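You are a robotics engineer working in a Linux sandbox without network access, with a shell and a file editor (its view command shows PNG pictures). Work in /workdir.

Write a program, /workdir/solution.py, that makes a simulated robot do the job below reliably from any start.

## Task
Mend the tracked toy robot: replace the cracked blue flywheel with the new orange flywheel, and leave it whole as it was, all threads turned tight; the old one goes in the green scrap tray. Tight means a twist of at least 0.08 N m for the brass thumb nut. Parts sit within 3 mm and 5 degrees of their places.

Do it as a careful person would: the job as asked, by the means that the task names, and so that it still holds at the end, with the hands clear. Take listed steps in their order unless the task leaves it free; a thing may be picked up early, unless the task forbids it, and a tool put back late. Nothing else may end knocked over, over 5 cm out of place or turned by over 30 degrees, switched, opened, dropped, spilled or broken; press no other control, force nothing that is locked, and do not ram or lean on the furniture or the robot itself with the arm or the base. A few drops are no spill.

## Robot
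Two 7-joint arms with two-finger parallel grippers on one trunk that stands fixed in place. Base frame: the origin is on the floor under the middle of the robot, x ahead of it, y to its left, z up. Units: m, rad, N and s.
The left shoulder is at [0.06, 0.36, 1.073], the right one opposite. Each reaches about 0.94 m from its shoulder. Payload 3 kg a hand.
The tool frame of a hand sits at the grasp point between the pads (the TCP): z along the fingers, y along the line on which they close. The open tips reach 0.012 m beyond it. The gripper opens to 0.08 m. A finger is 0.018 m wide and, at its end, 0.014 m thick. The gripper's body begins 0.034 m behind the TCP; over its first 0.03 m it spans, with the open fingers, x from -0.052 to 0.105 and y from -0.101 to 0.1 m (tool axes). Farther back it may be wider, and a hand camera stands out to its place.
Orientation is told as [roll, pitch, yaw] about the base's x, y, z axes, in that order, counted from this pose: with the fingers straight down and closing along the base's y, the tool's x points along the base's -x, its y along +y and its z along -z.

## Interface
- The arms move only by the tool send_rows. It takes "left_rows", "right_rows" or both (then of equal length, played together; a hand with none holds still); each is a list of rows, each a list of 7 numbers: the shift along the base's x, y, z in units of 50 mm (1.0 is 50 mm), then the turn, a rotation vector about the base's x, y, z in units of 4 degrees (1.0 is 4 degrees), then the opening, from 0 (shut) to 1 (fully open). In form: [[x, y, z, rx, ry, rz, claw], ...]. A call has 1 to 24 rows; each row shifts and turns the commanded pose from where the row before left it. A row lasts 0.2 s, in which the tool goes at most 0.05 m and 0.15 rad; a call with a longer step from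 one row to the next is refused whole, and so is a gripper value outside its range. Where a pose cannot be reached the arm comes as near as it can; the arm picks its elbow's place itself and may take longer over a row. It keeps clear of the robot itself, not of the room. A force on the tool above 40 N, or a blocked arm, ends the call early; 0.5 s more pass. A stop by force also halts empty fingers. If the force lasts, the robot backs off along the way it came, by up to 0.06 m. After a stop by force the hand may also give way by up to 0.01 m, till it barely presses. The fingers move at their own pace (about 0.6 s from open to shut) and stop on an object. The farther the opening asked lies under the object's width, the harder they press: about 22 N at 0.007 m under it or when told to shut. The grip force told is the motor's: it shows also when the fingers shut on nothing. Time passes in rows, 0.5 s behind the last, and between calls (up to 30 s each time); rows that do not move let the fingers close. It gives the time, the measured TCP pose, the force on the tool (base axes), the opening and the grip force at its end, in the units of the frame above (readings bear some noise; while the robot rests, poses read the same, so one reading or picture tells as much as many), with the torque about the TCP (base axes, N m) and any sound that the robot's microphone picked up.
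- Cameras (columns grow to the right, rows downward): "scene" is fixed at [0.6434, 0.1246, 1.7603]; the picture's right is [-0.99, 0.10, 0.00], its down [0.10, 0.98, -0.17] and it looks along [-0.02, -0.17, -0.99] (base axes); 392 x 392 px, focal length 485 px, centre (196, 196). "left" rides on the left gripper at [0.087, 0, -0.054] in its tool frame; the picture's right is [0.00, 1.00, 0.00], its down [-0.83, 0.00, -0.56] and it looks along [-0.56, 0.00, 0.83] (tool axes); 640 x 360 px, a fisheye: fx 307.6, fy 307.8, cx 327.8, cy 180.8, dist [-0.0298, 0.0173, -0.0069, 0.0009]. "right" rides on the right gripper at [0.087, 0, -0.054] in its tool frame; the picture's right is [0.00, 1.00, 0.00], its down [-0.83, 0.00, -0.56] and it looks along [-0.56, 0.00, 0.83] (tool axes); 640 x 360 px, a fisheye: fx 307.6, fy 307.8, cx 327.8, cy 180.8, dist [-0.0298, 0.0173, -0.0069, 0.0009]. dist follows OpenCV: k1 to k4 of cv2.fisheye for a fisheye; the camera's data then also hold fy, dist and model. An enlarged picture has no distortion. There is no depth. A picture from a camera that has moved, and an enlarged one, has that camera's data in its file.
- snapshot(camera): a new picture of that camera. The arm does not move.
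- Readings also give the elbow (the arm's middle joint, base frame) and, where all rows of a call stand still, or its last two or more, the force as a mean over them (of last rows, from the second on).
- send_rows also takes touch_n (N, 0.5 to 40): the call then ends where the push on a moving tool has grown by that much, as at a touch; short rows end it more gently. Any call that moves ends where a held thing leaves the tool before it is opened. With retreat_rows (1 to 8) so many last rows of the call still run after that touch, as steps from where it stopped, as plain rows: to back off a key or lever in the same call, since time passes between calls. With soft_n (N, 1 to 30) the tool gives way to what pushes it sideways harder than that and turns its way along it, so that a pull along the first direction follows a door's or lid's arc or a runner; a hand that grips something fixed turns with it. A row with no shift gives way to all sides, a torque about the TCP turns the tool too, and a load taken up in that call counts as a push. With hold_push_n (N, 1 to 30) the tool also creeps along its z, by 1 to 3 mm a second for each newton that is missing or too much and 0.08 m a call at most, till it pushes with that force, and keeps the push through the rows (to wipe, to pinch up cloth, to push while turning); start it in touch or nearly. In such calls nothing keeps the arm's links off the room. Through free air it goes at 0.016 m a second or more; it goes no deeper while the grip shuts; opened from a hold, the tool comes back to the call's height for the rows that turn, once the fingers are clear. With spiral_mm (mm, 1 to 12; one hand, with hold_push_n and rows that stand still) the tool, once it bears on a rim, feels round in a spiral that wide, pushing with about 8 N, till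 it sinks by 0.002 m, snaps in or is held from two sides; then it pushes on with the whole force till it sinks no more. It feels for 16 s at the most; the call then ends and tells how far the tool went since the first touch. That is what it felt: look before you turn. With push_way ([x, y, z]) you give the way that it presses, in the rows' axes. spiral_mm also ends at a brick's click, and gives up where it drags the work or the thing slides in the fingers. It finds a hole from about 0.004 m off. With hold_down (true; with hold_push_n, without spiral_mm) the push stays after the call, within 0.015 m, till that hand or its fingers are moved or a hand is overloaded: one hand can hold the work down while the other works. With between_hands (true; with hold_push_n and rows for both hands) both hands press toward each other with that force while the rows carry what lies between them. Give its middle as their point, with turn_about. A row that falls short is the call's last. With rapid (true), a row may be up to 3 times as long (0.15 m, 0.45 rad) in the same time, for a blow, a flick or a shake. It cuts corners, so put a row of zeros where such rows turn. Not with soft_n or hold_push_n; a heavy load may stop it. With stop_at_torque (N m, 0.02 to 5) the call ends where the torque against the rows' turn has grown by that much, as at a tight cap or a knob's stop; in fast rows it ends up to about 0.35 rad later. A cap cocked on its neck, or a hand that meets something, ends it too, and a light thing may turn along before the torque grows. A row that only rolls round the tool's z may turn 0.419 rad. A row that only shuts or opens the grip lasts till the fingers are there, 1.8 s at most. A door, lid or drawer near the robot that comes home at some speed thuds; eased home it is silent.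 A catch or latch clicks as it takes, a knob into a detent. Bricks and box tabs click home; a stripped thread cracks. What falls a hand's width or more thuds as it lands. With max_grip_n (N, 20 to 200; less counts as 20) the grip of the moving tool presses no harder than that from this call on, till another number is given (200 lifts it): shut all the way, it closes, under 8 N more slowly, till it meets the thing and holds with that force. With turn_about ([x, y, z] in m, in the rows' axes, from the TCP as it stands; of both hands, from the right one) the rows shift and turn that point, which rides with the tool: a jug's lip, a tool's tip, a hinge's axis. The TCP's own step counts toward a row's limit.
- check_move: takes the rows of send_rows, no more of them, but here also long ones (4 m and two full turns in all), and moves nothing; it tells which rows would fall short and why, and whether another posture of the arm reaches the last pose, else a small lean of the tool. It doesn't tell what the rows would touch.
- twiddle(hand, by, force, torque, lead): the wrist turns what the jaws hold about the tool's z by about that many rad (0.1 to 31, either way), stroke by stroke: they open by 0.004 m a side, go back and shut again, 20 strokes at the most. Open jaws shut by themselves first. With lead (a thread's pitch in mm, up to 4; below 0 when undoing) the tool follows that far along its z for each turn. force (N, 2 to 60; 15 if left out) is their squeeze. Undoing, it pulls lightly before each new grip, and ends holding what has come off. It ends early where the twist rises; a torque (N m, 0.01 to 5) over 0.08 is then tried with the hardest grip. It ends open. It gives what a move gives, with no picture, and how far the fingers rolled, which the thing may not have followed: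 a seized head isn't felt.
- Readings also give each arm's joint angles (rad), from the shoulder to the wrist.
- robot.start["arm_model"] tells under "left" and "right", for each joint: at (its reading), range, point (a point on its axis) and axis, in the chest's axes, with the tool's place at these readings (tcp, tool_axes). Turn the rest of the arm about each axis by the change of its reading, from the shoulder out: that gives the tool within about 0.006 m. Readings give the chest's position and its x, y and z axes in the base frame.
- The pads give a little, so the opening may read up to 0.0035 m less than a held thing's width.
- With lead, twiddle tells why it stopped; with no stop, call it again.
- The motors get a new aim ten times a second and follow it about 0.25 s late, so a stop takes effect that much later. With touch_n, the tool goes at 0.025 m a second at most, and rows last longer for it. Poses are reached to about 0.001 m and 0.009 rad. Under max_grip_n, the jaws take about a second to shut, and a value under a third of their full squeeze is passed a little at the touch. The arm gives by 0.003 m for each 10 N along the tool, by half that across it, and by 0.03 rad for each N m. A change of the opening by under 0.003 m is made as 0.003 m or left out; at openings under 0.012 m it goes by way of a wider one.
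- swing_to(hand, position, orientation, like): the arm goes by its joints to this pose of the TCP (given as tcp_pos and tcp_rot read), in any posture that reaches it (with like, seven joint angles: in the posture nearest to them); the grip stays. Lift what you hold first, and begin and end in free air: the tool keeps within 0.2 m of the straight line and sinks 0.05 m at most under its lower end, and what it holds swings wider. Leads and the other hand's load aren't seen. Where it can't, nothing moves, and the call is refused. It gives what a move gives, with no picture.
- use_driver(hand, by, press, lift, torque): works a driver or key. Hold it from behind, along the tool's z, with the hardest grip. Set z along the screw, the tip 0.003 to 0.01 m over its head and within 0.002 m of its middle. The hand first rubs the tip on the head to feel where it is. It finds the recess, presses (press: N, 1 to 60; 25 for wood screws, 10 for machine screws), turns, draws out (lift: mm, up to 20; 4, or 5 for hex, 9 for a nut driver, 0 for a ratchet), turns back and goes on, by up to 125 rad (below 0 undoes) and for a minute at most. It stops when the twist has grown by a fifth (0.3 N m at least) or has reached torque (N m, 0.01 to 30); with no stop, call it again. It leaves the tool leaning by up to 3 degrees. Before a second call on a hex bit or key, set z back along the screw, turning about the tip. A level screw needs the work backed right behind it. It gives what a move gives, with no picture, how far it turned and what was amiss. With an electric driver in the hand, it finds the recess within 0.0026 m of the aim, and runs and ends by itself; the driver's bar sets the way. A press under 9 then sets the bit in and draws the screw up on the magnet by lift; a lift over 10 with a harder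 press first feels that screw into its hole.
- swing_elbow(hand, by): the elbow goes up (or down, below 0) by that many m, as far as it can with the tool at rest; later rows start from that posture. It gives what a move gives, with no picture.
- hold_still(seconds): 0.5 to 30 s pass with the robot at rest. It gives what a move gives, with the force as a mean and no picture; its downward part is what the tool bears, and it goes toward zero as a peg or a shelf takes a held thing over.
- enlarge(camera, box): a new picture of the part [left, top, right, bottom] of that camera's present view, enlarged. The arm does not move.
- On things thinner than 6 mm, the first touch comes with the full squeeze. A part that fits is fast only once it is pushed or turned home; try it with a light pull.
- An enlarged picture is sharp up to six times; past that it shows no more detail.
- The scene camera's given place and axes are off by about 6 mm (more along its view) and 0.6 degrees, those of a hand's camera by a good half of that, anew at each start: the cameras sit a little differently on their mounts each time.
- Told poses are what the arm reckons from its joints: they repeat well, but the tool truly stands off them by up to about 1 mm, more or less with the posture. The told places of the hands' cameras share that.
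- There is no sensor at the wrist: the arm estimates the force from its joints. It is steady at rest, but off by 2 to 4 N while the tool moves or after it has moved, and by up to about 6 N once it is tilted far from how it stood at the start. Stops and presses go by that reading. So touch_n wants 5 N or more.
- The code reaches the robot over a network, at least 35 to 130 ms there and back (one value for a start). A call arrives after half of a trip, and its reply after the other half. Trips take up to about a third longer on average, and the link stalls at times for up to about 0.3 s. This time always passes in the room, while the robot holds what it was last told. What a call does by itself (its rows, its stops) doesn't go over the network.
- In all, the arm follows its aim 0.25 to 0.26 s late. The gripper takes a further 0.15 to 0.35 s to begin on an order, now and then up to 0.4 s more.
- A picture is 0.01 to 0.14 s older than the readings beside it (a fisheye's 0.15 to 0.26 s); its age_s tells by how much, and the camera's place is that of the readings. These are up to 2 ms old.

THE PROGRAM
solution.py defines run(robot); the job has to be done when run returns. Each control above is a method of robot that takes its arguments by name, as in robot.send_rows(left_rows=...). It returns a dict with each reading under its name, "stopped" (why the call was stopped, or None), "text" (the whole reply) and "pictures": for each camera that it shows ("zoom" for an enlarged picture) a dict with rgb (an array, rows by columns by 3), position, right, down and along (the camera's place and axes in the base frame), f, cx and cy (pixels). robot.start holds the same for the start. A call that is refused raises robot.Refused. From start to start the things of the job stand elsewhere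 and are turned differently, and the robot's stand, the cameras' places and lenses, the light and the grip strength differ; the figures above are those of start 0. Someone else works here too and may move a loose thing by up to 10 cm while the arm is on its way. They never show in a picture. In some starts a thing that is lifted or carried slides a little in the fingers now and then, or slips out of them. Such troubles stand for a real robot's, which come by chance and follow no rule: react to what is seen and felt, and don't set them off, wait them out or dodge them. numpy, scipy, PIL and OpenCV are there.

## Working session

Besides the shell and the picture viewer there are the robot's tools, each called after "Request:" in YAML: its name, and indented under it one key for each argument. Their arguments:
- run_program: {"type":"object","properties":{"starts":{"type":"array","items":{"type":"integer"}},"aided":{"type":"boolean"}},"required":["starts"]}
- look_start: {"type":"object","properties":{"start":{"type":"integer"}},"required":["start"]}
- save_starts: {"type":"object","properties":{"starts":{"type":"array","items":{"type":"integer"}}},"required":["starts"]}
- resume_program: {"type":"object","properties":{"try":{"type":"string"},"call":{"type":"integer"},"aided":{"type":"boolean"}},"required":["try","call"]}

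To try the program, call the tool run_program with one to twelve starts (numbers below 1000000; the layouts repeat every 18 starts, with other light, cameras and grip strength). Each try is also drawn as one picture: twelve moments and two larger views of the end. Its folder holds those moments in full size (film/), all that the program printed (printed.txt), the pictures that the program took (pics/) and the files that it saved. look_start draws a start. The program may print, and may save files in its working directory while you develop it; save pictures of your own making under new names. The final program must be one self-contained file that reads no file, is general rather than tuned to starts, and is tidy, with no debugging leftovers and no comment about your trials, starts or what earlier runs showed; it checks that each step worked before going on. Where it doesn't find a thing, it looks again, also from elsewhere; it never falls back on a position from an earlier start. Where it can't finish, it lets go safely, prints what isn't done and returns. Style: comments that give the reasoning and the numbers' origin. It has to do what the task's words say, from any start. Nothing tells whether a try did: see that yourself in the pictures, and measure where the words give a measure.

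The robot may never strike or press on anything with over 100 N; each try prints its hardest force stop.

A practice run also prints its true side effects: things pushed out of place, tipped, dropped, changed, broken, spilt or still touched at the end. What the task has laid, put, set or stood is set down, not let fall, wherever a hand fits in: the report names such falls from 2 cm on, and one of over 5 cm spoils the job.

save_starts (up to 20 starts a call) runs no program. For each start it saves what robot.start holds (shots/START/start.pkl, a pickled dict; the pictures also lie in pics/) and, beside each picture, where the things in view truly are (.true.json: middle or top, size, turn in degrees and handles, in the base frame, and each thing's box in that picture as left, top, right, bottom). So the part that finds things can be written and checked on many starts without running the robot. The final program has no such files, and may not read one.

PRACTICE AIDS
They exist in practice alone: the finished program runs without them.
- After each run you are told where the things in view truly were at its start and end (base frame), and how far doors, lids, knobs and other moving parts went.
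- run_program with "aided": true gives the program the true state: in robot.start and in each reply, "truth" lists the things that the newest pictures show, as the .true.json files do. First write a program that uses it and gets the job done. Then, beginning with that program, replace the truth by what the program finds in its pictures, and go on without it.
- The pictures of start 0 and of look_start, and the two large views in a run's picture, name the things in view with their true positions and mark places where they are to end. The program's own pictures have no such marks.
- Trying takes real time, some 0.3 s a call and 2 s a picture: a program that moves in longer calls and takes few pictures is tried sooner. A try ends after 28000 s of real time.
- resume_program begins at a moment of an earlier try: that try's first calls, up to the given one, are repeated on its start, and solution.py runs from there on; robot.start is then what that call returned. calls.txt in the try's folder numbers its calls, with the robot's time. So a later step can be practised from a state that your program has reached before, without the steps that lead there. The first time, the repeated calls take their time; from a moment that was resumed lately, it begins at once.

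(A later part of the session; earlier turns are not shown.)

Request:
run_program:
  starts: [1]
  aided: true

```text
start 1: the program ran to its end; ended at 253 s after 175 calls; force stops 0; side effects: none; picture: runs/025_start1/film.png
truly, at the start (base frame, m): tracked toy robot middle [0.612, 0.015, 0.833], turned -93.0 degrees; orange flywheel middle [0.708, 0.218, 0.805], turned -86.0 degrees; brass thumb nut middle [0.612, 0.019, 0.863], turned -93.0 degrees; cracked blue flywheel middle [0.612, 0.019, 0.851], turned -93.0 degrees; green scrap tray top [0.69, -0.13, 0.804], turned -87.0 degrees; green scrap tray middle [0.69, -0.13, 0.813], turned -87.0 degrees
truly, at the end (base frame, m): tracked toy robot middle [0.61, 0.015, 0.833], turned -89.0 degrees; orange flywheel middle [0.708, 0.218, 0.805], turned -86.0 degrees; brass thumb nut middle [0.637, 0.164, 0.807], turned 132.0 degrees; cracked blue flywheel middle [0.61, 0.019, 0.851], turned -89.0 degrees; green scrap tray top [0.69, -0.13, 0.804], turned -87.0 degrees
truly, parts that move: red score dial turns from 0 (shut) to 200 (open) degrees: 0 at the start, 0 to 0 on the way, 0 at the end; blue score dial turns from 0 (shut) to 200 (open) degrees: 0 at the start, 0 to 0 on the way, 0 at the end; white flipper toy robot rear wheels turns from 0 (shut) to 360 (open) degrees: -0 at the start, -0 to -0 on the way, -0 at the end; white flipper toy robot front wheels turns from 0 (shut) to 360 (open) degrees: -0 at the start, -0 to -0 on the way, -0 at the end; grey scoop of the white robot turns from 0 (shut) to 70 (open) degrees: -0 at the start, -0 to -0 on the way, -0 at the end
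DROP nut 0.045 None truth ([0.653, 0.149, 0.807], 0) seen [0.654 0.149 0.808] 2
righted True ([0.653, 0.149, 0.807], 0)
DROP nut 0.03 0.5 truth ([0.657, 0.159, 0.807], 0) seen [0.658 0.158 0.808] 2
righted True ([0.657, 0.159, 0.807], 0)
DROP nut 0.06 None truth ([0.637, 0.164, 0.807], 0) seen [0.639 0.164 0.808] 1
righted True ([0.637, 0.164, 0.807], 0)
```

```bash
cd /workdir; ls; ls src dev runs; wc -l src/*; cat dev/build.sh; cat dev/x.py
```

```text
dev
pics
runs
shots
solution.py
src
start0
dev:
aided.py
build.sh
data.py
e1.py
e2.py
e3.py
e4.py
e5.py
e6.py
ev.py
firm.sh
fixes.pkl
lib0.py
lib1.py
m1.py
m2.py
m3.py
m4.py
mont.py
off.py
reach.py
scenes0.png
scenes1.png
t.png
t1.py
t2.png
t2.py
t3.py
t4.py
t5.py
t6.py
tile.py
tracing.py
vis.py
x.py
xbase.py

runs:
002_start1
003_start1
004_start1
005_start1
006_start1
007_start1
008_start0
009_start1
010_start1
011_start1
012_start1
013_start0
014_start2
014_start3
014_start4
014_start5
014_start6
014_start7
015_start7
016_start3
017_start10
017_start11
017_start12
017_start13
017_start14
017_start15
017_start16
017_start17
017_start8
017_start9
018_start15
019_start1
020_start1
021_start0
021_start16
021_start17
021_start2
021_start3
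021_start7
022_start0
023_start0
024_start0
024_start2
024_start3
024_start7
025_start1

src:
a_head.py
b_vision.py
c_hand.py
d_map.py
e_job.py
f_steps.py
  106 src/a_head.py
  390 src/b_vision.py
  193 src/c_hand.py
  137 src/d_map.py
  328 src/e_job.py
  588 src/f_steps.py
 1742 total
#!/bin/bash
cd /workdir; cat src/[a-z]_*.py > solution.py; [ "$1" = final ] || cat dev/tracing.py $1 >> solution.py; python3 -c "import ast;ast.parse(open('solution.py').read())" && python3 -m pyflakes solution.py 2>/dev/null | head; wc -l solution.py
def _truth(j, kind):
    name = {'nut': 'brass thumb nut', 'new': 'orange flywheel', 'old': 'cracked blue flywheel'}[kind]
    t = [t for t in j.robot.snapshot(camera='scene').get('truth', []) if t['name'] == name and 'centre' in t]
    return t and (t[0]['centre'], t[0]['tilt'])
def _until(j, done, most=8):
    for _ in range(most):
        if not j.unsure and done(): return True
        name, step = ('again', j.look_again) if j.unsure else j.next_step()
        try: j.unsure = False; step()
        except (Retry, j.robot.Refused) as r:
            print(f'Trying to {name}: {r}.'); j.unsure = isinstance(r, Lost); j.back_off()
def _drop(j, kind, height, pitch=None, at=None):
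    spots = j.spots(kind); h = j.take(kind, spots); place, yaw = j.choose_place(h, spots)
    p, a = levelling(h.held, (place.top if at is None else at) + height * UP, yaw)
    if pitch: a = a + [0, pitch, 0]
    j.travel(h, p, a); h.move(gap=0.07); j.back_off(); j.look_again(); j.unsure = False
    w = j.where[kind]; _print('DROP', kind, height, pitch, 'truth', _truth(j, kind), 'seen', np.round(w.points(-HEIGHT[kind] / 2 * UP), 3), round(np.degrees(w.tilt)), flush=True)
def _run(robot):
    j = Job(robot); j.survey()
    _until(j, lambda: j.on_table('nut')); _dump(j)
    for height, pitch in ((0.045, None), (0.03, 0.5), (0.06, None)):
        _drop(j, 'nut', height, pitch)
        _print('righted', _until(j, lambda: j.on_table('nut') and not j.where['nut'].tumbled), _truth(j, 'nut')); _dump(j)
```

```bash
cd /workdir; cat src/a_head.py src/b_vision.py
```

```text
"""Mend the tracked toy robot: swap its cracked flywheel for the new one.

The thumb nut is unscrewed and set aside, the old wheel goes into the scrap tray, the new wheel
goes on the stud, and the nut is screwed back on and tightened.

Everything is located by laying an edge model of it over enlarged pictures: glare can wash the
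colour out of a part, but not its outline. Every step starts from a fresh look and ends with a
check, so a part that was moved or has slipped is looked for again and the step is repeated.
"""
from collections import Counter, namedtuple
from contextlib import suppress
from functools import lru_cache, partial
from itertools import product

import cv2
import numpy as np
from scipy.ndimage import label, maximum_filter1d
from scipy.optimize import least_squares
from scipy.spatial.transform import Rotation

MM = 0.001
TURN = 2 * np.pi
UP = np.array([0.0, 0.0, 1.0])

# Sizes of the things, measured in calibrated pictures of them. A part's frame lies in the middle
# of its top face (a wheel's x along its lugs), the toy's at the tip of its stud (x toward the
# nose), the tray's in the middle of its foot.
NAME = {"nut": "thumb nut", "old": "blue flywheel", "new": "orange flywheel",
        "toy": "toy robot", "tray": "scrap tray"}
RADIUS = {"nut": 12 * MM, "old": 24 * MM, "new": 24 * MM}
HEIGHT = {"nut": 14 * MM, "old": 10 * MM, "new": 10 * MM}
SPAN = {"nut": 12 * MM, "old": 29.5 * MM, "new": 29.5 * MM, "toy": 67 * MM, "tray": 68 * MM}
RIM = {"nut": 8.4 * MM, "old": 10 * MM, "new": 10 * MM}     # the height of what the pads can hold
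STUD_TIP = 67 * MM      # above the table
WHEEL_TOP = -11 * MM    # top of a seated wheel, from the stud's tip
NUT_TOP = 3 * MM        # top of the tight nut, from the stud's tip
THREAD = 6 * MM         # the nut rises this far before it is free
LEAD = 1 * MM           # per turn
TRAY_FLOOR = 4 * MM
TRAY_RIM = 26 * MM


class Retry(Exception):
    """A step did not work out, but can be begun again."""


class Lost(Retry):
    """A step did not work out, and the things have to be looked for again first."""


def wrap(angle, period=TURN):
    return (angle + period / 2) % period - period / 2


def heading(angle):
    return np.stack([np.cos(angle), np.sin(angle), np.zeros_like(angle)], -1)


def rotation(vector):
    return Rotation.from_rotvec(vector).as_matrix()


def unit(vectors):
    return vectors / np.maximum(np.linalg.norm(vectors, axis=-1, keepdims=True), 1e-12)


def apart(a, b):
    """Horizontal distance."""
    return np.linalg.norm(np.asarray(a)[..., :2] - np.asarray(b)[..., :2], axis=-1)


class Pose:
    """A place and its axes (columns); `share` is how much of the model a picture bore out."""

    def __init__(self, at, axes=np.eye(3), share=0.0):
        self.at, self.axes, self.share = np.array(at, float), axes, share

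    @property
    def yaw(self):
        return np.arctan2(self.axes[1, 0], self.axes[0, 0])

    @property
    def tilt(self):
        return np.arccos(np.clip(self.axes[2, 2], -1, 1))

    @property
    def tumbled(self):
        return self.tilt > 0.15     # a level part is measured within 0.04 rad of level

    def points(self, local):
        return self.at + np.asarray(local) @ self.axes.T

    def shifted(self, by):
        return Pose(self.at + by, self.axes)

    def carry(self, local):
        return Pose(self.points(local.at), self.axes @ local.axes)

    def relative(self, other):
        return Pose((other.at - self.at) @ self.axes, self.axes.T @ other.axes)


def upright(at, yaw=0.0):
    return Pose(at, rotation(yaw * UP))


# ---------------------------------------------------------------------------------------------
# Edge models. Each gives, for an eye in the thing's frame, the edges that can be seen from there
# as rows [point, tangent], in mm. Without `spun` they leave out what depends on the thing's yaw.

def ring(radius, z, count):
    angles = (np.arange(count) + 0.5) * TURN / count
    return np.hstack([radius * heading(angles) + z * UP, heading(angles + TURN / 4)])


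def polyline(corners, count):
    corners = np.array(corners, float)
    sides = np.diff(corners, axis=0)
    along = (np.arange(count)[:, None] + 0.5) / count
    points = (corners[:-1, None] + along * sides[:, None]).reshape(-1, 3)
    return np.hstack([points, np.repeat(unit(sides), count, 0)])


def flanks(eye, radius, low, high, count):
    """The two lines in which the eye sees the side of a cylinder end."""
    toward = np.arctan2(eye[1], eye[0])
    aside = np.arccos(min(1, radius / max(np.hypot(*eye[:2]), 1e-9)))
    return np.vstack([polyline([radius * heading(toward + side * aside) + z * UP for z in (low, high)], count)
                      for side in (1, -1)])


def unhidden(edges, eye, solids):
    """The edges that no cylinder (x of its axis, radius, low, high) hides from the eye."""
    points = edges[:, :3]
    rays = eye - points
    climb = np.where(abs(rays[:, 2]) < 1e-6, 1e-6, rays[:, 2])
    keep = np.ones(len(edges), bool)
    for x, radius, low, high in solids:
        enter, leave = np.sort([(low - points[:, 2]) / climb, (high - points[:, 2]) / climb], axis=0)
        enter = np.maximum(enter, 0)
        start = points[:, :2] - [x, 0]
        nearest = np.clip(-(start * rays[:, :2]).sum(1) / (rays[:, :2] ** 2).sum(1), enter, leave)
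        keep &= (leave <= enter) | (np.linalg.norm(start + nearest[:, None] * rays[:, :2], axis=1) > radius)
    return edges[keep]


def wheel_edges(eye, spun, covers=()):
    rims = np.vstack([ring(23.97, 0, 96), ring(23.97, -10, 64)])
    edges, solids = [ring(3.3, 0, 24)], [(0, 23.7, -9.9, -0.1), *covers]
    if spun:
        rims = rims[abs(rims[:, 1]) > 5.5]
        for end in (1, -1):
            edges += [polyline([(end * 24.2, y, 0), (end * 28.2, y, 0)], 5) for y in (-4.95, 4.95)]
            edges += [polyline([(end * 28.8, -4, z), (end * 28.8, 4, z)], 7) for z in (0, -10)]
            solids.append((end * 24, 4.6, -9.9, -0.1))
    return unhidden(np.vstack([rims, *edges]), eye, solids)


def nut_edges(eye, spun, covers=()):
    """A head with 24 teeth and a 0.6 mm chamfer, over a plain collar."""
    def rim(inset, z):
        if not spun:
            return ring(11.7 - inset, z, 48)
        k = np.arange(49)
        return polyline((np.where(k % 2, 11.42, 12) - inset)[:, None] * heading(k * TURN / 48) + z * UP, 2)

    def facing(edges, rise):
        normals = unit(edges[:, :3] * [1, 1, 0]) + rise * UP
        return edges[(normals * (eye - edges[:, :3])).sum(1) > 0]

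    edges = [rim(0.6, 0) if eye[2] > 0 else facing(rim(0.6, 0), 1),
             rim(0, -8.4) if eye[2] < -8.4 else facing(rim(0, -8.4), 0),
             ring(3.28, 0, 32), ring(3.28, -14, 32), ring(6.5, -14, 32)]
    if spun:
        edges.append(facing(rim(0, -0.6), 1))
    if abs(unit(eye)[2]) < 0.5:
        edges += [flanks(eye, 11.9, -8, -1, 8), flanks(eye, 6.5, -14, -8.4, 6)]
    return unhidden(np.vstack(edges), eye, [(0, 11.2, -8.3, -0.7), (0, 6.3, -13.9, -0.1), *covers])


def stud_edges(eye, spun, covers=()):
    """The stud, with the flat of its tip, and the two steps of the hub under it."""
    edges = np.vstack([ring(2, 0, 24), flanks(eye, 3, -20, -2, 30), ring(7.98, -21, 48),
                       flanks(eye, 7.98, -28, -22, 4), ring(11.9, -29.4, 32)])
    return unhidden(edges, eye, [(0, 2.9, -21, -1), (0, 7.8, -29.4, -21.1), *covers])


def toy_edges(eye, spun, covers=()):
    """The red parts, which tell the toy's heading: the nose wedge and the bricks at the rear."""
    ridge, lip = np.array([32, 0, -38.3]), np.array([62, 0, -63.1])
    side = np.array([0, 24, 0])
    wedge = [ridge - side, ridge + side]
    if (eye - ridge) @ np.cross(lip - ridge, side) > 0:
        wedge += [lip + side, lip - side, ridge - side]
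    bricks = [(x, y, -29.5) for x, y in ((-47.8, -24), (-47.8, 24), (-31.9, 24), (-31.9, -24), (-47.8, -24))]
    return unhidden(np.vstack([polyline(wedge, 24), polyline(bricks, 18)]), eye, [(0, 12, -41, -29), *covers])


def tray_edges(eye, spun, covers=()):
    """The outline: on each side the rim or the foot, whichever the eye sees farther out."""
    edges = []
    for k in range(4):
        out, side = heading(k * TURN / 4), heading((k + 1) * TURN / 4)
        z = 25 if eye @ out < 49.8 else 4
        edges.append(polyline([49.8 * out + z * UP + end * side for end in (-38, 38)], 40))
    return np.vstack(edges)


class Model:
    """An edge model, the period of its symmetry, and the cylinders that stand in front of it."""

    def __init__(self, edges, period, size, covers=()):
        self.edges, self.period, self.size, self.covers = edges, period, size, covers

    def covered(self, covers):
        return Model(self.edges, self.period, self.size, covers)

    def seen(self, pose, view, spun=True):
        edges = self.edges((view.eye - pose.at) @ pose.axes / MM, spun, self.covers)
        return pose.points(MM * edges[:, :3]), edges[:, 3:] @ pose.axes.T


WHEEL = Model(wheel_edges, TURN / 2, 24 * MM)
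STUD = Model(stud_edges, 0, 12 * MM)
MODEL = {"old": WHEEL, "new": WHEEL, "nut": Model(nut_edges, TURN / 24, 12 * MM),
         "toy": Model(toy_edges, TURN, 50 * MM), "tray": Model(tray_edges, TURN / 4, 50 * MM)}


# ---------------------------------------------------------------------------------------------
# Pictures

class View:
    """A picture and its camera. `fix` corrects the told camera: a shift and a turn in its own axes."""

    def __init__(self, picture, fix, blocked=None):
        self.picture, self.fix, self.rgb = picture, fix, picture["rgb"]
        told = np.array([picture["right"], picture["down"], picture["along"]], float)
        self.eye = np.array(picture["position"]) + fix[:3] @ told
        self.axes = rotation(fix[3:]).T @ told
        self.focal = np.array([picture["f"], picture.get("fy") or picture["f"]])
        self.centre = np.array([picture["cx"], picture["cy"]]) - 0.5    # to whole-numbered pixel middles
        self.dist = picture.get("dist")
        self.size = np.array(self.rgb.shape[1::-1])
        self.blocked = np.zeros(self.rgb.shape[:2], np.uint8) if blocked is None else blocked
        self.fields = {}

    def project(self, points):
        local = (points - self.eye) @ self.axes.T
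        if self.dist is None:
            return local[..., :2] / np.maximum(local[..., 2:], 1e-4) * self.focal + self.centre
        angle = np.arctan2(np.linalg.norm(local[..., :2], axis=-1, keepdims=True), local[..., 2:])
        bent = angle * np.polyval([*self.dist[::-1], 1], np.minimum(angle, 1.3) ** 2)
        return unit(local[..., :2]) * bent * self.focal + self.centre

    def pixels_per_metre(self, point):
        return self.focal[0] / np.linalg.norm(point - self.eye)

    def sample(self, image, pixels):
        index = np.clip(pixels + 0.5, 0, self.size - 1).astype(int)
        return image[index[..., 1], index[..., 0]]

    def shows(self, pixels):
        return ((pixels > 2) & (pixels < self.size - 3)).all(-1) & (self.sample(self.blocked, pixels) == 0)

    def at_height(self, point, z):
        """Where the line of sight through the point is at this height."""
        return self.eye + (point - self.eye) * (z - self.eye[2]) / (point[2] - self.eye[2])

    def block(self, corners):
        """Leave out what a convex body with these corners covers."""
        outline = np.clip(self.project(corners), -5000, 5000).astype(np.int32)
        cv2.fillConvexPoly(self.blocked, cv2.convexHull(outline), 1)

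    def edge_normals(self, points, tangents):
        pixels = self.project(points)
        along = unit(self.project(points + 0.1 * MM * tangents) - pixels)
        return pixels, np.stack([-along[..., 1], along[..., 0]], -1)

    def tints(self):
        """Log red/green, log green/blue and log brightness, each counted from the picture's median.
        The table fills most of any picture, so this takes out the light and the colour cast."""
        logs = np.log(self.rgb.astype(np.float32) + 8)
        tints = np.dstack([logs[..., 0] - logs[..., 1], logs[..., 1] - logs[..., 2], logs.mean(2)])
        return tints - np.median(tints[(self.rgb.max(2) > 35) & (self.blocked == 0)], axis=0)

    def green(self):
        """The same view with only the tray's colour left, so that only its outline makes edges."""
        red, green, blue = np.moveaxis(cv2.GaussianBlur(self.rgb, (0, 0), 1).astype(np.float32) + 8, 2, 0)
        mask = 200 * ((green > 1.12 * red) & (green > 1.1 * blue)).astype(np.uint8)
        return View({**self.picture, "rgb": np.dstack([mask] * 3)}, self.fix, self.blocked)

    def field(self, slack):
        slack = max(1, round(slack))
        if slack not in self.fields:
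            self.fields[slack] = direction_field(self.rgb, slack)
        return self.fields[slack]


def direction_field(rgb, slack):
    """The edge direction at each pixel as (cos, sin) of twice its angle, spread over `slack` pixels.
    Contrast above the grain (about 5 grey levels) counts fully, so faint and strong edges weigh alike."""
    blur = max(0.8, 0.35 * slack)
    image = cv2.GaussianBlur(rgb.astype(np.float32), (0, 0), blur)
    gx, gy = (cv2.Sobel(image, -1, *order, scale=1 / 8) for order in ((1, 0), (0, 1)))
    xx, yy, xy = (gx * gx).sum(2), (gy * gy).sum(2), (gx * gy).sum(2)
    field = np.dstack([xx - yy, 2 * xy]) / (xx + yy + (5 / blur) ** 2)[..., None]
    return cv2.GaussianBlur(field, (0, 0), 0.3 * slack)


def agreement(view, points, tangents, slack):
    """How well the picture's edges run along the model's (1 at best), within `slack` metres."""
    pixels, normals = view.edge_normals(points, tangents)
    field = view.sample(view.field(slack * view.pixels_per_metre(points.reshape(-1, 3).mean(0))), pixels)
    nx, ny = normals[..., 0], normals[..., 1]
    shown = view.shows(pixels)
    total = (shown * (field[..., 0] * (nx * nx - ny * ny) + field[..., 1] * 2 * nx * ny)).sum(-1)
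    return total / np.maximum(shown.sum(-1), 0.7 * shown.shape[-1])


def best_shift(view, model, guess, reach, depth, step, spun=False):
    """Try every place within `reach` across the line of sight and `depth` along it."""
    sight = guess.at - view.eye
    across = unit(np.cross(sight, view.axes[1]))
    steps = np.arange(-round(reach / step), round(reach / step) + 1) * step
    # One step in depth changes the thing's apparent size by one step across.
    stride = np.linalg.norm(sight) * step / model.size
    depths = np.arange(-round(depth / stride), round(depth / stride) + 1) * stride
    grid = np.array([(a, b, d) for a in steps for b in steps for d in depths if np.hypot(a, b) < reach + step])
    shifts = grid @ [across, unit(np.cross(sight, across)), unit(sight)]
    points, tangents = model.seen(guess, view, spun)
    scores = agreement(view, points[::2] + shifts[:, None], tangents[::2], step)
    return Pose(guess.at + shifts[scores.argmax()], guess.axes, scores.max())


def best_spin(view, model, guess):
    """Try the turns about the thing's axis, in steps that move its rim by a fraction of its features."""
    step = min(model.period / 12, 1 * MM / model.size)
    angles = np.arange(-model.period / 2, model.period / 2, step)
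    poses = [Pose(guess.at, guess.axes @ rotation(angle * UP)) for angle in angles]
    return max(poses, key=lambda pose: agreement(view, *model.seen(pose, view), step * model.size))


def nearest_edges(image, pixels, normals, reach):
    """Along each normal, the offset (to a fraction of a pixel) and the weight of the likeliest edge."""
    offsets = np.arange(-reach - 1, reach + 1.01, 0.5)
    lines = (pixels[:, None] + offsets[:, None] * normals[:, None]).astype(np.float32)
    profile = cv2.remap(image, lines[..., 0], lines[..., 1], cv2.INTER_CUBIC, borderMode=cv2.BORDER_REPLICATE)
    slope = np.linalg.norm(profile[:, 2:] - profile[:, :-2], axis=2)
    before, here, after, offsets = slope[:, :-2], slope[:, 1:-1], slope[:, 2:], offsets[2:-2]
    peaks = (here >= before) & (here > after)
    best = np.arange(len(pixels)), (peaks * np.sqrt(here) * np.exp(-0.5 * (offsets / reach) ** 2)).argmax(1)
    before, here, after = before[best], here[best], after[best]
    fraction = np.clip((before - after) / np.minimum(before - 2 * here + after, -1e-6), -2, 2) / 4
    return offsets[best[1]] + fraction, peaks[best] * here ** 2 / (here ** 2 + 9)


def refine(view, model, guess, give, reaches, spun=True):
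    """Pull the model onto the edges, looking for them within each of `reaches` (mm) in turn.
    `give` is how far the guess may be off: three shifts in base axes and three turns in its own."""
    image = cv2.GaussianBlur(view.rgb.astype(np.float32), (0, 0), 1)
    per_mm = view.pixels_per_metre(guess.at) * MM
    stiffness = np.array(give, float) ** -2
    change, pose = np.zeros(6), guess

    def changed(by):
        return Pose(guess.at + by[:3], guess.axes @ rotation(by[3:]))

    for reach in np.maximum(1.5, per_mm * np.array(reaches)):
        points, tangents = model.seen(pose, view, spun)
        pixels, normals = view.edge_normals(points, tangents)
        shown = view.shows(pixels)
        if shown.sum() < 20:
            return Pose(guess.at, guess.axes)
        pixels, normals, local = pixels[shown], normals[shown], (points[shown] - pose.at) @ pose.axes
        offsets, weights = nearest_edges(image, pixels, normals, reach)

        def misses(by):
            return ((view.project(changed(by).points(local)) - pixels) * normals).sum(1) - offsets

        for _ in range(4):
            miss = misses(change)
            slopes = np.array([misses(change + 1e-6 * axis) - miss for axis in np.eye(6)]) / 1e-6
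            trust = weights / (1 + (miss / (0.3 * reach)) ** 2) ** 2 / (0.6 * reach) ** 2
            change = change - np.linalg.solve((slopes * trust) @ slopes.T + np.diag(stiffness),
                                              (slopes * trust) @ miss + stiffness * change)
        pose = changed(change)
    met = abs(misses(change)) < max(0.8, 0.008 * model.size / MM * per_mm)
    pose.share = (weights * met).sum() / max(len(met), 0.5 * len(points))
    return pose


def fit(view, model, guess, reach, depth, lean=0.05):
    """The pose of a round thing near the guess. Its tilt may differ from the guess's by about `lean`."""
    step = max(model.size / 24, reach / 22)
    loose = [max(5 * MM, depth / 2)] * 3 + [lean, lean]
    reaches = np.array([1, 0.6, 0.4, 0.3, 0.3]) * (0.8 if model.size > 20 * MM else 0.5)
    poses = []
    # A chamfer's bright edge can pass for the rim at another distance, so a doubtful fit is made
    # once more, beginning at the distance expected.
    for depths in (depth, 0):
        pose = best_shift(view, model, guess, reach, depths, step)
        pose = refine(view, model, pose, loose + [0.001], (1.4 * step / MM, 0.7 * step / MM), spun=False)
        if model.period:
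            pose = best_spin(view, model, pose)
        poses.append(refine(view, model, pose, loose + [0.2 if model.period else 0.001], reaches))
        if poses[0].share > 0.8:
            break
    return max(poses, key=lambda pose: pose.share)


def fit_tumbled(view, kind, middle, reach, depth):
    """The pose of a part that may lie any way up: try attitudes 18 degrees apart and fit the best few.
    A wheel is the same from both sides."""
    model, found = MODEL[kind], []
    for tilt in np.arange(11 if kind == "nut" else 6) * TURN / 20:
        for way in np.linspace(0, TURN, max(1, round(20 * np.sin(tilt))), endpoint=False):
            axes = rotation(tilt * heading(way))
            guess = Pose(middle + HEIGHT[kind] / 2 * axes[:, 2], axes)
            found.append(best_shift(view, model, guess, reach, depth, model.size / 9))
    found.sort(key=lambda pose: -pose.share)
    return max((fit(view, model, pose, 3 * MM, min(depth, 20 * MM), lean=0.2) for pose in found[:5]),
               key=lambda pose: pose.share)


def fit_flat(view, model, guess, reach, spin):
    """The pose of the toy or the tray, which stand level at a known height."""
    step = max(1.5 * MM, reach / 8)
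    turns = np.arange(-round(spin * model.size / step), round(spin * model.size / step) + 1) * step / model.size
    pose = max((best_shift(view, model, upright(guess.at, guess.yaw + turn), reach, 0, step, True)
                for turn in turns), key=lambda found: found.share)
    pose.at = view.at_height(pose.at, guess.at[2])
    give = [max(reach, 0.3 * MM)] * 2 + [0.5 * MM, 0.001, 0.001, 0.2]
    return refine(view, model, pose, give, (1.5 * step / MM, 2, 1.2, 1))


def colour_fits(view, kind, pose):
    """Whether a part has its colour. Side and bore are included: they keep it when the top glares."""
    body = np.vstack([ring(share * RADIUS[kind], -drop * HEIGHT[kind], 24)[:, :3]
                      for share, drop in ((0.08, 0), (0.7, 0), (0.9, 0), (0.97, 0.3), (0.97, 0.5))])
    pixels = view.project(pose.points(body))
    red, green, blue = view.sample(view.rgb, pixels[view.shows(pixels)]).astype(float).T + 8
    cool, warm = (blue > 1.12 * red).sum() / len(body), (red > 1.3 * blue).sum() / len(body)
    # The nut's polished side may mirror the blue wheel.
    return {"old": cool > 0.1, "new": cool < 0.1 < warm, "nut": cool < 0.3 and warm > 0.1}[kind]


def candidates(view, kind, level, count):
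    """The likeliest places of a thing in a wide picture, from a plan of it drawn at that level."""
    cell = 1.5 * MM
    plan = np.stack(np.broadcast_arrays(np.arange(0.3, 1.2, cell), np.arange(-0.6, 0.7, cell)[:, None], level), -1)
    pixels = view.project(plan).astype(np.float32)
    shown = cv2.erode(view.shows(pixels).astype(np.uint8), np.ones((3, 3))).astype(np.float32)

    def drawn(image):
        return cv2.remap(image, pixels[..., 0], pixels[..., 1], cv2.INTER_LINEAR, borderMode=cv2.BORDER_REPLICATE)

    def mean_over(image, mask):
        return cv2.filter2D(image * shown, -1, (mask / abs(mask).sum()).astype(np.float32))

    redness, warmth, light = np.moveaxis(drawn(view.tints()), 2, 0)
    side = np.arange(-round(1.2 * SPAN[kind] / cell), round(1.2 * SPAN[kind] / cell) + 1) * cell / MM
    x, y = np.meshgrid(side, side)
    if kind in RADIUS:
        # A round outline, with more of the part's colour inside it than round it. The orange top
        # can be as pale as the table, but is then brighter.
        colour = np.clip({"old": -(redness + warmth) / 0.6, "nut": warmth / 0.6,
                          "new": np.minimum(redness / 0.15 + 1, redness / 0.5 + light / 0.5)}[kind], 0, 1)
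        away, angle = np.hypot(x, y) * MM / RADIUS[kind], 2 * np.arctan2(y, x)
        outline = np.exp(-0.5 * ((away - 1) * RADIUS[kind] / cell) ** 2)
        field = direction_field(drawn(view.rgb), 1)
        scores = (mean_over(field[..., 0], outline * np.cos(angle)) + mean_over(field[..., 1], outline * np.sin(angle))
                  + mean_over(colour, (away > 0.5) & (away < 0.9)) - mean_over(colour, (away > 1.2) & (away < 1.45)))
        yaws = np.zeros_like(scores)
    else:
        colour = np.clip(redness / 0.5 - 0.6 if kind == "toy" else np.minimum(-redness / 0.2 - 1, warmth / 0.1), 0, 1)
        turns, sheets = np.arange(0, MODEL[kind].period, TURN / 36), []
        for turn in turns:
            u, v = x * np.cos(turn) + y * np.sin(turn), y * np.cos(turn) - x * np.sin(turn)
            if kind == "toy":
                patches = (abs(v) < 24) & ((abs(u - 47) < 15) | (abs(u + 40) < 8))
                rest = (abs(v) < 36) & (abs(u - 7) < 66) & ~patches & (np.hypot(u, v) > 34)
            else:
                edge = np.maximum(abs(u), abs(v))
                patches, rest = (edge > 35) & (edge < 49), (edge > 53) & (edge < 62)
            sheets.append(mean_over(colour, patches) - mean_over(colour, rest))
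        scores, yaws = np.max(sheets, 0), turns[np.argmax(sheets, 0)]
    found = []
    for _ in range(count):
        best = np.unravel_index(scores.argmax(), scores.shape)
        if scores[best] < 0.25:
            break
        found.append(upright(plan[best], yaws[best]))
        scores[apart(plan, plan[best]) < SPAN[kind]] = 0
    return found
```

```bash
cd /workdir; cat src/c_hand.py src/d_map.py
```

```text
# ---------------------------------------------------------------------------------------------
# Cameras and hands

FINGERS_DOWN = np.diag([-1.0, 1.0, -1.0])   # the tool's axes at zero roll, pitch and yaw
TIP = 12 * MM           # the fingertips, beyond the TCP
PAD = 9 * MM            # half a finger's width
LEANS = (-0.25, 0, 0.2, 0.35, 0.5, 0.65)    # pitches; beyond them the gripper's body would meet the table
TOUCH = 8               # N; twice the error of the force reading while the arm moves


def tool_axes(angles):
    return Rotation.from_euler("xyz", angles).as_matrix() @ FINGERS_DOWN


def box(xs, ys, zs):
    return np.array([(x, y, z) for x in xs for y in ys for z in zs], float)


def finger(side, gap):
    """Points round one finger in the tool frame: the pad, and the shank that widens toward the palm."""
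    section = ((0, TIP), (7 * MM, TIP), (14 * MM, TIP), (14 * MM, -5 * MM), (0, -10 * MM), (24 * MM, -22 * MM))
    return np.array([(x, side * (gap / 2 + y), z) for x in (-PAD, 0, PAD) for y, z in section])


# The underside of the gripper's body: the rail that the fingers run on, and the camera's bracket across it.
PALM = np.vstack([box(np.linspace(-0.03, 0.03, 7), np.linspace(-0.101, 0.101, 21), [-0.034]),
                  box(np.linspace(-0.052, 0.105, 17), np.linspace(-0.025, 0.025, 6), [-0.034])])


class Camera:
    """Takes pictures, and keeps the correction of the place that the camera is told to have."""

    def __init__(self, robot, name):
        self.robot, self.name = robot, name
        self.first = robot.start["pictures"][name]
        self.fix = np.zeros(6)

    def told(self):
        return self.first

    def view(self, picture):
        return View(picture, self.fix)

    def shift(self, by):
        """Take the camera to stand this much (in base axes) from where it was thought to."""
        self.fix = self.fix + np.r_[View(self.told(), self.fix).axes @ by, 0, 0, 0]

    def wide(self):
        return self.view(self.robot.snapshot(camera=self.name)["pictures"][self.name])

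    def close(self, point, half):
        """An enlarged picture of what lies within `half` of the point, or None if that is out of view."""
        now = View(self.told(), self.fix)
        middle = now.project(point)
        if not now.shows(middle):
            return None
        # More than a sixfold enlargement shows no more detail.
        half = np.clip(half * now.pixels_per_metre(point), now.size[0] / 12, now.size[1] / 2 - 1)
        middle = np.clip(middle, half, now.size - half)
        corners = [int(value) for value in (*(middle - half), *(middle + half))]
        return self.view(self.robot.enlarge(camera=self.name, box=corners)["pictures"]["zoom"])


class Hand(Camera):
    """An arm with its camera. `aim` is the commanded x, y, z, roll, pitch, yaw and opening."""

    def __init__(self, robot, name):
        super().__init__(robot, name)
        self.reply = robot.start
        self.side = 1 if name == "left" else -1
        chest = Pose(robot.start["chest position"], np.array(robot.start["chest axes"]).T)
        self.shoulder = chest.points([0.06, 0.36 * self.side, 0])
        self.home = chest.points([0.40, 0.42 * self.side, 0.03])    # clear of the table and the other arm
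        camera_axes = np.array([self.first["right"], self.first["down"], self.first["along"]]).T
        self.mount = self.pose.relative(Pose(self.first["position"], camera_axes))
        self.aim = np.array([*self.read("tcp_pos"), *self.read("tcp_rot"), self.read("finger_gap")])
        self.calibrated = self.parked = False
        self.load = None    # the kind of part in the fingers
        self.held = None    # its pose in the tool frame
        self.width = None   # its width between the pads
        self.doubts = 0     # searches made since it was taken

    def read(self, what):
        return np.array(self.reply[f"{self.name}_{what}"], float)

    @property
    def pose(self):
        return Pose(self.read("tcp_pos"), tool_axes(self.read("tcp_rot")))

    def told(self):
        camera = self.pose.carry(self.mount)
        return {**self.first, "position": camera.at, **dict(zip(("right", "down", "along"), camera.axes.T))}

    def view(self, picture):
        view = super().view(picture)
        for side in (1, -1):
            view.block(self.pose.points(finger(side, self.read("finger_gap"))))
        return view

    def outline(self, gap):
        return np.vstack([finger(1, gap), finger(-1, gap), PALM])

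    def yaw_range(self, point):
        """What the last joint's range leaves of the yaw, with 0.2 rad in hand at both ends."""
        bearing = np.arctan2(*(point - self.shoulder)[1::-1])
        return np.sort(bearing + self.side * np.array([-3.45, 1.75]))

    def spare_reach(self, at, axes):
        """From the arm model: the wrist lies 0.207 m behind the TCP and 0.088 m aside, toward the
        shoulder, and can be 0.719 m from the shoulder at the most."""
        along = axes[..., 2]
        wrist = at - 0.207 * along - self.shoulder
        ahead = (wrist * along).sum(-1)
        return 0.719 - np.hypot(ahead, np.linalg.norm(wrist - ahead[..., None] * along, axis=-1) - 0.088)

    def within_reach(self, at, angles):
        """The place, drawn toward the shoulder if the arm is too short for it."""
        while self.spare_reach(at, tool_axes(angles)) < 5 * MM and apart(at, self.shoulder) > 0.3:
            at = at + 2 * MM * unit((self.shoulder - at) * [1, 1, 0])
        return at

    def follow(self, waypoints, step=40 * MM, **stops):
        """Go through these aims in rows of at most `step`. False if the move ended early."""
        aims, self.parked = [self.aim], False
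        for goal in np.array(waypoints, float):
            change = goal - aims[-1]
            # A row may turn 0.15 rad, or 0.419 rad if it only rolls round the tool's z.
            only_rolls = not change[:5].any() and not goal[3:5].any()
            count = max(np.linalg.norm(change[:3]) / step, abs(change[3:6]).sum() / (0.4 if only_rolls else 0.14))
            leg = np.linspace(aims[-1], goal, max(1, int(np.ceil(count))) + 1)[1:]
            leg[:, 6] = goal[6]
            aims += list(leg)
        for first in range(0, len(aims) - 1, 24):
            part = np.array(aims[first:first + 25])
            turns = Rotation.from_euler("xyz", part[:, 3:6])
            rows = np.hstack([np.diff(part[:, :3], axis=0) / 0.05,
                              (turns[1:] * turns[:-1].inv()).as_rotvec(degrees=True) / 4,
                              np.clip(part[1:, 6:] / 0.08, 0, 1)])
            self.reply = self.robot.send_rows(**{f"{self.name}_rows": rows.tolist()}, **stops)
            self.aim = part[-1].copy()
            if self.reply["stopped"] or np.linalg.norm(self.pose.at - self.aim[:3]) > 15 * MM:
                angles = self.read("tcp_rot")
                nearest = part[np.linalg.norm(part[:, :3] - self.pose.at, axis=1).argmin(), 5]
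                angles[2] = nearest + wrap(angles[2] - nearest)
                self.aim = np.array([*self.pose.at, *angles, self.aim[6]])
                return False
        return True

    def changed(self, at=None, angles=None, gap=None):
        aim = self.aim.copy()
        for index, value in ((slice(0, 3), at), (slice(3, 6), angles), (6, gap)):
            if value is not None:
                aim[index] = value
        return aim

    def move(self, at=None, angles=None, gap=None, **options):
        return self.follow([self.changed(at, angles, gap)], **options)

    def rise(self, by, **options):
        return self.move(self.aim[:3] + by * UP, **options)

    def settle(self, at, angles):
        """Go there and take out the error of up to 1 mm with which a pose is reached."""
        self.follow([self.changed(at, angles)] * 2, step=10 * MM)
        for _ in range(4):
            error = at - self.pose.at
            if np.linalg.norm(error[:2]) < 0.3 * MM or np.linalg.norm(error) > 5 * MM:
                break
            self.follow([self.changed(self.aim[:3] + error)] * 2)

    def grips(self, width):
        """The pads give, so the opening may read 3.5 mm under the width."""
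        return -5 * MM < self.read("finger_gap") - width < 2.5 * MM


def grip_on(depth, pitch=0.0):
    """The pose, in the tool frame, of a level part whose top is `depth` above the pads' lowest corner.
    The more the hand leans, the nearer to that corner the part is taken, so that enough pad is on it."""
    axes = tool_axes([0, pitch, 0]).T
    aside = -0.01 * pitch
    below_top = depth - (PAD - abs(aside)) * abs(np.sin(pitch))
    return Pose([aside, 0, TIP] + below_top * axes[:, 2], axes)


def levelling(held, top, yaw):
    """The hand's places and angles at which a part held like this is level, or as nearly level as
    the hand can lean, with its top at `top`."""
    x, y, z = FINGERS_DOWN @ held.axes[:, 2]
    pitch = np.clip(-np.arctan2(x, z), LEANS[0] - 0.05, LEANS[-1] + 0.05)
    angles = np.stack(np.broadcast_arrays(np.arctan2(y, max(z, 0.5)), pitch, yaw), -1)
    return top - tool_axes(angles) @ held.at, angles


# ---------------------------------------------------------------------------------------------
# What is in the way

def solids(kind, pose):
    """The corners of convex bodies that enclose a thing."""
    def drum(radius, low, high):
        return np.vstack([ring(radius, z, 16)[:, :3] for z in (low, high)])

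    if kind == "toy":
        bodies = [box((-54, 63), (-35, 35), (-67, -27)), drum(12, -30, -21), drum(3, -21, 0)]
    elif kind == "tray":
        bodies = [box((-50, 50), (46, 50), (0, 26)) @ rotation(k * TURN / 4 * UP) for k in range(4)]
    elif kind == "nut":
        bodies = [drum(12, -8.4, 0), drum(6.5, -14, -8.4)]
    else:
        bodies = [drum(24, -10, 0), box((-29, 29), (-5, 5), (-10, 0))]
    return [pose.points(MM * body) for body in bodies]


def grip_point(kind, pose):
    """Where the top of a level part would be that is gripped at the same place as this one: the pads
    reach 5 mm below the middle of a tumbled part's rim, but stay 2.5 mm above what it lies on."""
    if not pose.tumbled:
        return pose.at
    middle = pose.points(-RIM[kind] / 2 * UP)
    tips = max(middle[2] - 5 * MM, np.vstack(solids(kind, pose))[:, 2].min() + 2.5 * MM)
    return np.array([*middle[:2], tips + HEIGHT[kind] - 2.5 * MM])


def disc(radius):
    return cv2.getStructuringElement(cv2.MORPH_ELLIPSE, (2 * radius + 1, 2 * radius + 1))


class Clutter:
    """The space over the table that no picture has shown to be empty: other people's things, and
    what lies hidden behind them. A line of sight that ends on bare table is empty all the way."""

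    CELL, LAYER = 4 * MM, 8 * MM

    def __init__(self, middle):
        self.solid = np.ones((24, 200, 200), bool)      # layer, y, x: 0.2 m high and 0.8 m wide
        self.corner = middle[:2] - 100 * self.CELL

    def carve(self, view, where, table):
        # The table's colour is taken from all round the toy. Shadow and glare change its
        # brightness and wash it out a little; the floor beyond its edge is much the same colour.
        tints = cv2.GaussianBlur(view.tints(), (0, 0), 1)
        pixels = view.project(np.vstack([ring(radius, 0, 60)[:, :3] for radius in (0.08, 0.1, 0.12)])
                              + [*where["toy"].at[:2], table])
        pixels = pixels[view.shows(pixels)]
        if len(pixels) < 30:
            return
        redness, warmth, light = np.moveaxis(tints - np.median(view.sample(tints, pixels), axis=0), 2, 0)
        bare = (abs(redness) < 0.17) & (warmth > -0.17) & (warmth < 0.22) & (light > -1) & (light < 0.5)
        # The things of the job are accounted for by their own shapes, wherever they are by then.
        known = View(view.picture, view.fix)
        for kind, pose in where.items():
            corners = np.vstack(solids(kind, pose))
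            known.block(corners + 7 * MM * unit(corners - corners.mean(0)))
        # Bare table counts only a little way in from its border, so that thin things are kept.
        bare = (bare | (known.blocked > 0)) & (view.rgb.max(2) > 0)
        bare = cv2.erode(bare.astype(np.uint8), disc(2 if view.dist is None else 3))
        bare[cv2.dilate(view.blocked, disc(12)) > 0] = 0
        layer, row, column = self.solid.nonzero()
        pixels = view.project(np.stack([self.corner[0] + (column + 0.5) * self.CELL,
                                        self.corner[1] + (row + 0.5) * self.CELL,
                                        table + (layer + 1) * self.LAYER], -1))
        self.solid[layer, row, column] = ~(view.shows(pixels) & (view.sample(bare, pixels) > 0))

    def height_map(self):
        """Nothing floats: a cell counts only if it overhangs the layer below by 45 degrees at the
        most, and any lower layer by 40 mm."""
        below = self.solid[0].astype(np.uint8)
        heights, carried = 1.5 * self.LAYER * below.astype(np.float32), np.ones_like(below)
        for layer in range(1, len(self.solid)):
            carried &= cv2.dilate(below, disc(10))
            below = self.solid[layer] & carried & cv2.dilate(below, disc(2))
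            heights[below > 0] = (layer + 1.5) * self.LAYER
        return heights


class Terrain:
    """The height of everything on the table, cell by cell."""

    CELL = 2 * MM
    MARGINS = np.array([3, 6, 10, 16, 24]) * MM

    def __init__(self, clutter, where, table):
        self.corner, self.table, self.grown = clutter.corner, table, {}
        self.heights = np.kron(clutter.height_map(), np.ones((round(clutter.CELL / self.CELL),) * 2, np.float32))
        for kind, pose in where.items():
            for corners in solids(kind, pose):
                body = np.zeros_like(self.heights)
                outline = cv2.convexHull(((corners[:, :2] - self.corner) / self.CELL).astype(np.int32))
                cv2.fillConvexPoly(body, outline, float(corners[:, 2].max() - table))
                self.heights = np.maximum(self.heights, body)

    def top(self, points, margin):
        """The height that clears everything within `margin` of each point. Heights are known better
        than outlines, so 0.6 of the margin is kept above things, and none above the bare table."""
        if margin not in self.grown:
            grown = cv2.dilate(self.heights, disc(int(np.ceil(margin / self.CELL))))
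            self.grown[margin] = self.table + grown + 0.6 * margin * (grown > 0)
        index = np.clip((points[..., :2] - self.corner) / self.CELL, 0, len(self.heights) - 1).astype(int)
        return self.grown[margin][index[..., 1], index[..., 0]]

    def shortfall(self, outline, at, axes, margin):
        """For each pose, how far the outline has to rise to be clear."""
        points = at[..., None, :] + outline @ np.swapaxes(axes, -1, -2)
        return (self.top(points, margin) - points[..., 2]).max(-1)

    def room(self, outline, at, axes):
        """For each pose, how many of the margins it keeps; 0 if it may collide."""
        return sum(self.shortfall(outline, at, axes, margin) <= 0 for margin in self.MARGINS)


@lru_cache(maxsize=4)
def terrain_of(clutter, cells_left, things, table):
    return Terrain(clutter, dict(things), table)


STEPS = np.radians(np.arange(-450, 451, 5))     # the yaws that are tried, from wherever they are counted


def rate(hand, held, top, yaws, gap, terrain):
    """How good each yaw of the hand is for taking or leaving a part there; -inf where it is unfit."""
    at, angles = levelling(held, top, yaws)
    axes = tool_axes(angles)
    low, high = hand.yaw_range(top)
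    spare = np.minimum(hand.spare_reach(at, axes), hand.spare_reach(at + 0.06 * UP, axes))
    usable = (spare > 4 * MM) & (yaws >= low) & (yaws <= high)
    room = np.zeros(len(yaws))
    room[usable] = terrain.room(hand.outline(gap), at[usable], axes[usable])
    score = np.log(np.maximum(room, 1)) + 10 * np.minimum(spare, 0.04) - 0.02 * abs(yaws - (low + high) / 2)
    return np.where(room > 0, score, -np.inf)
```

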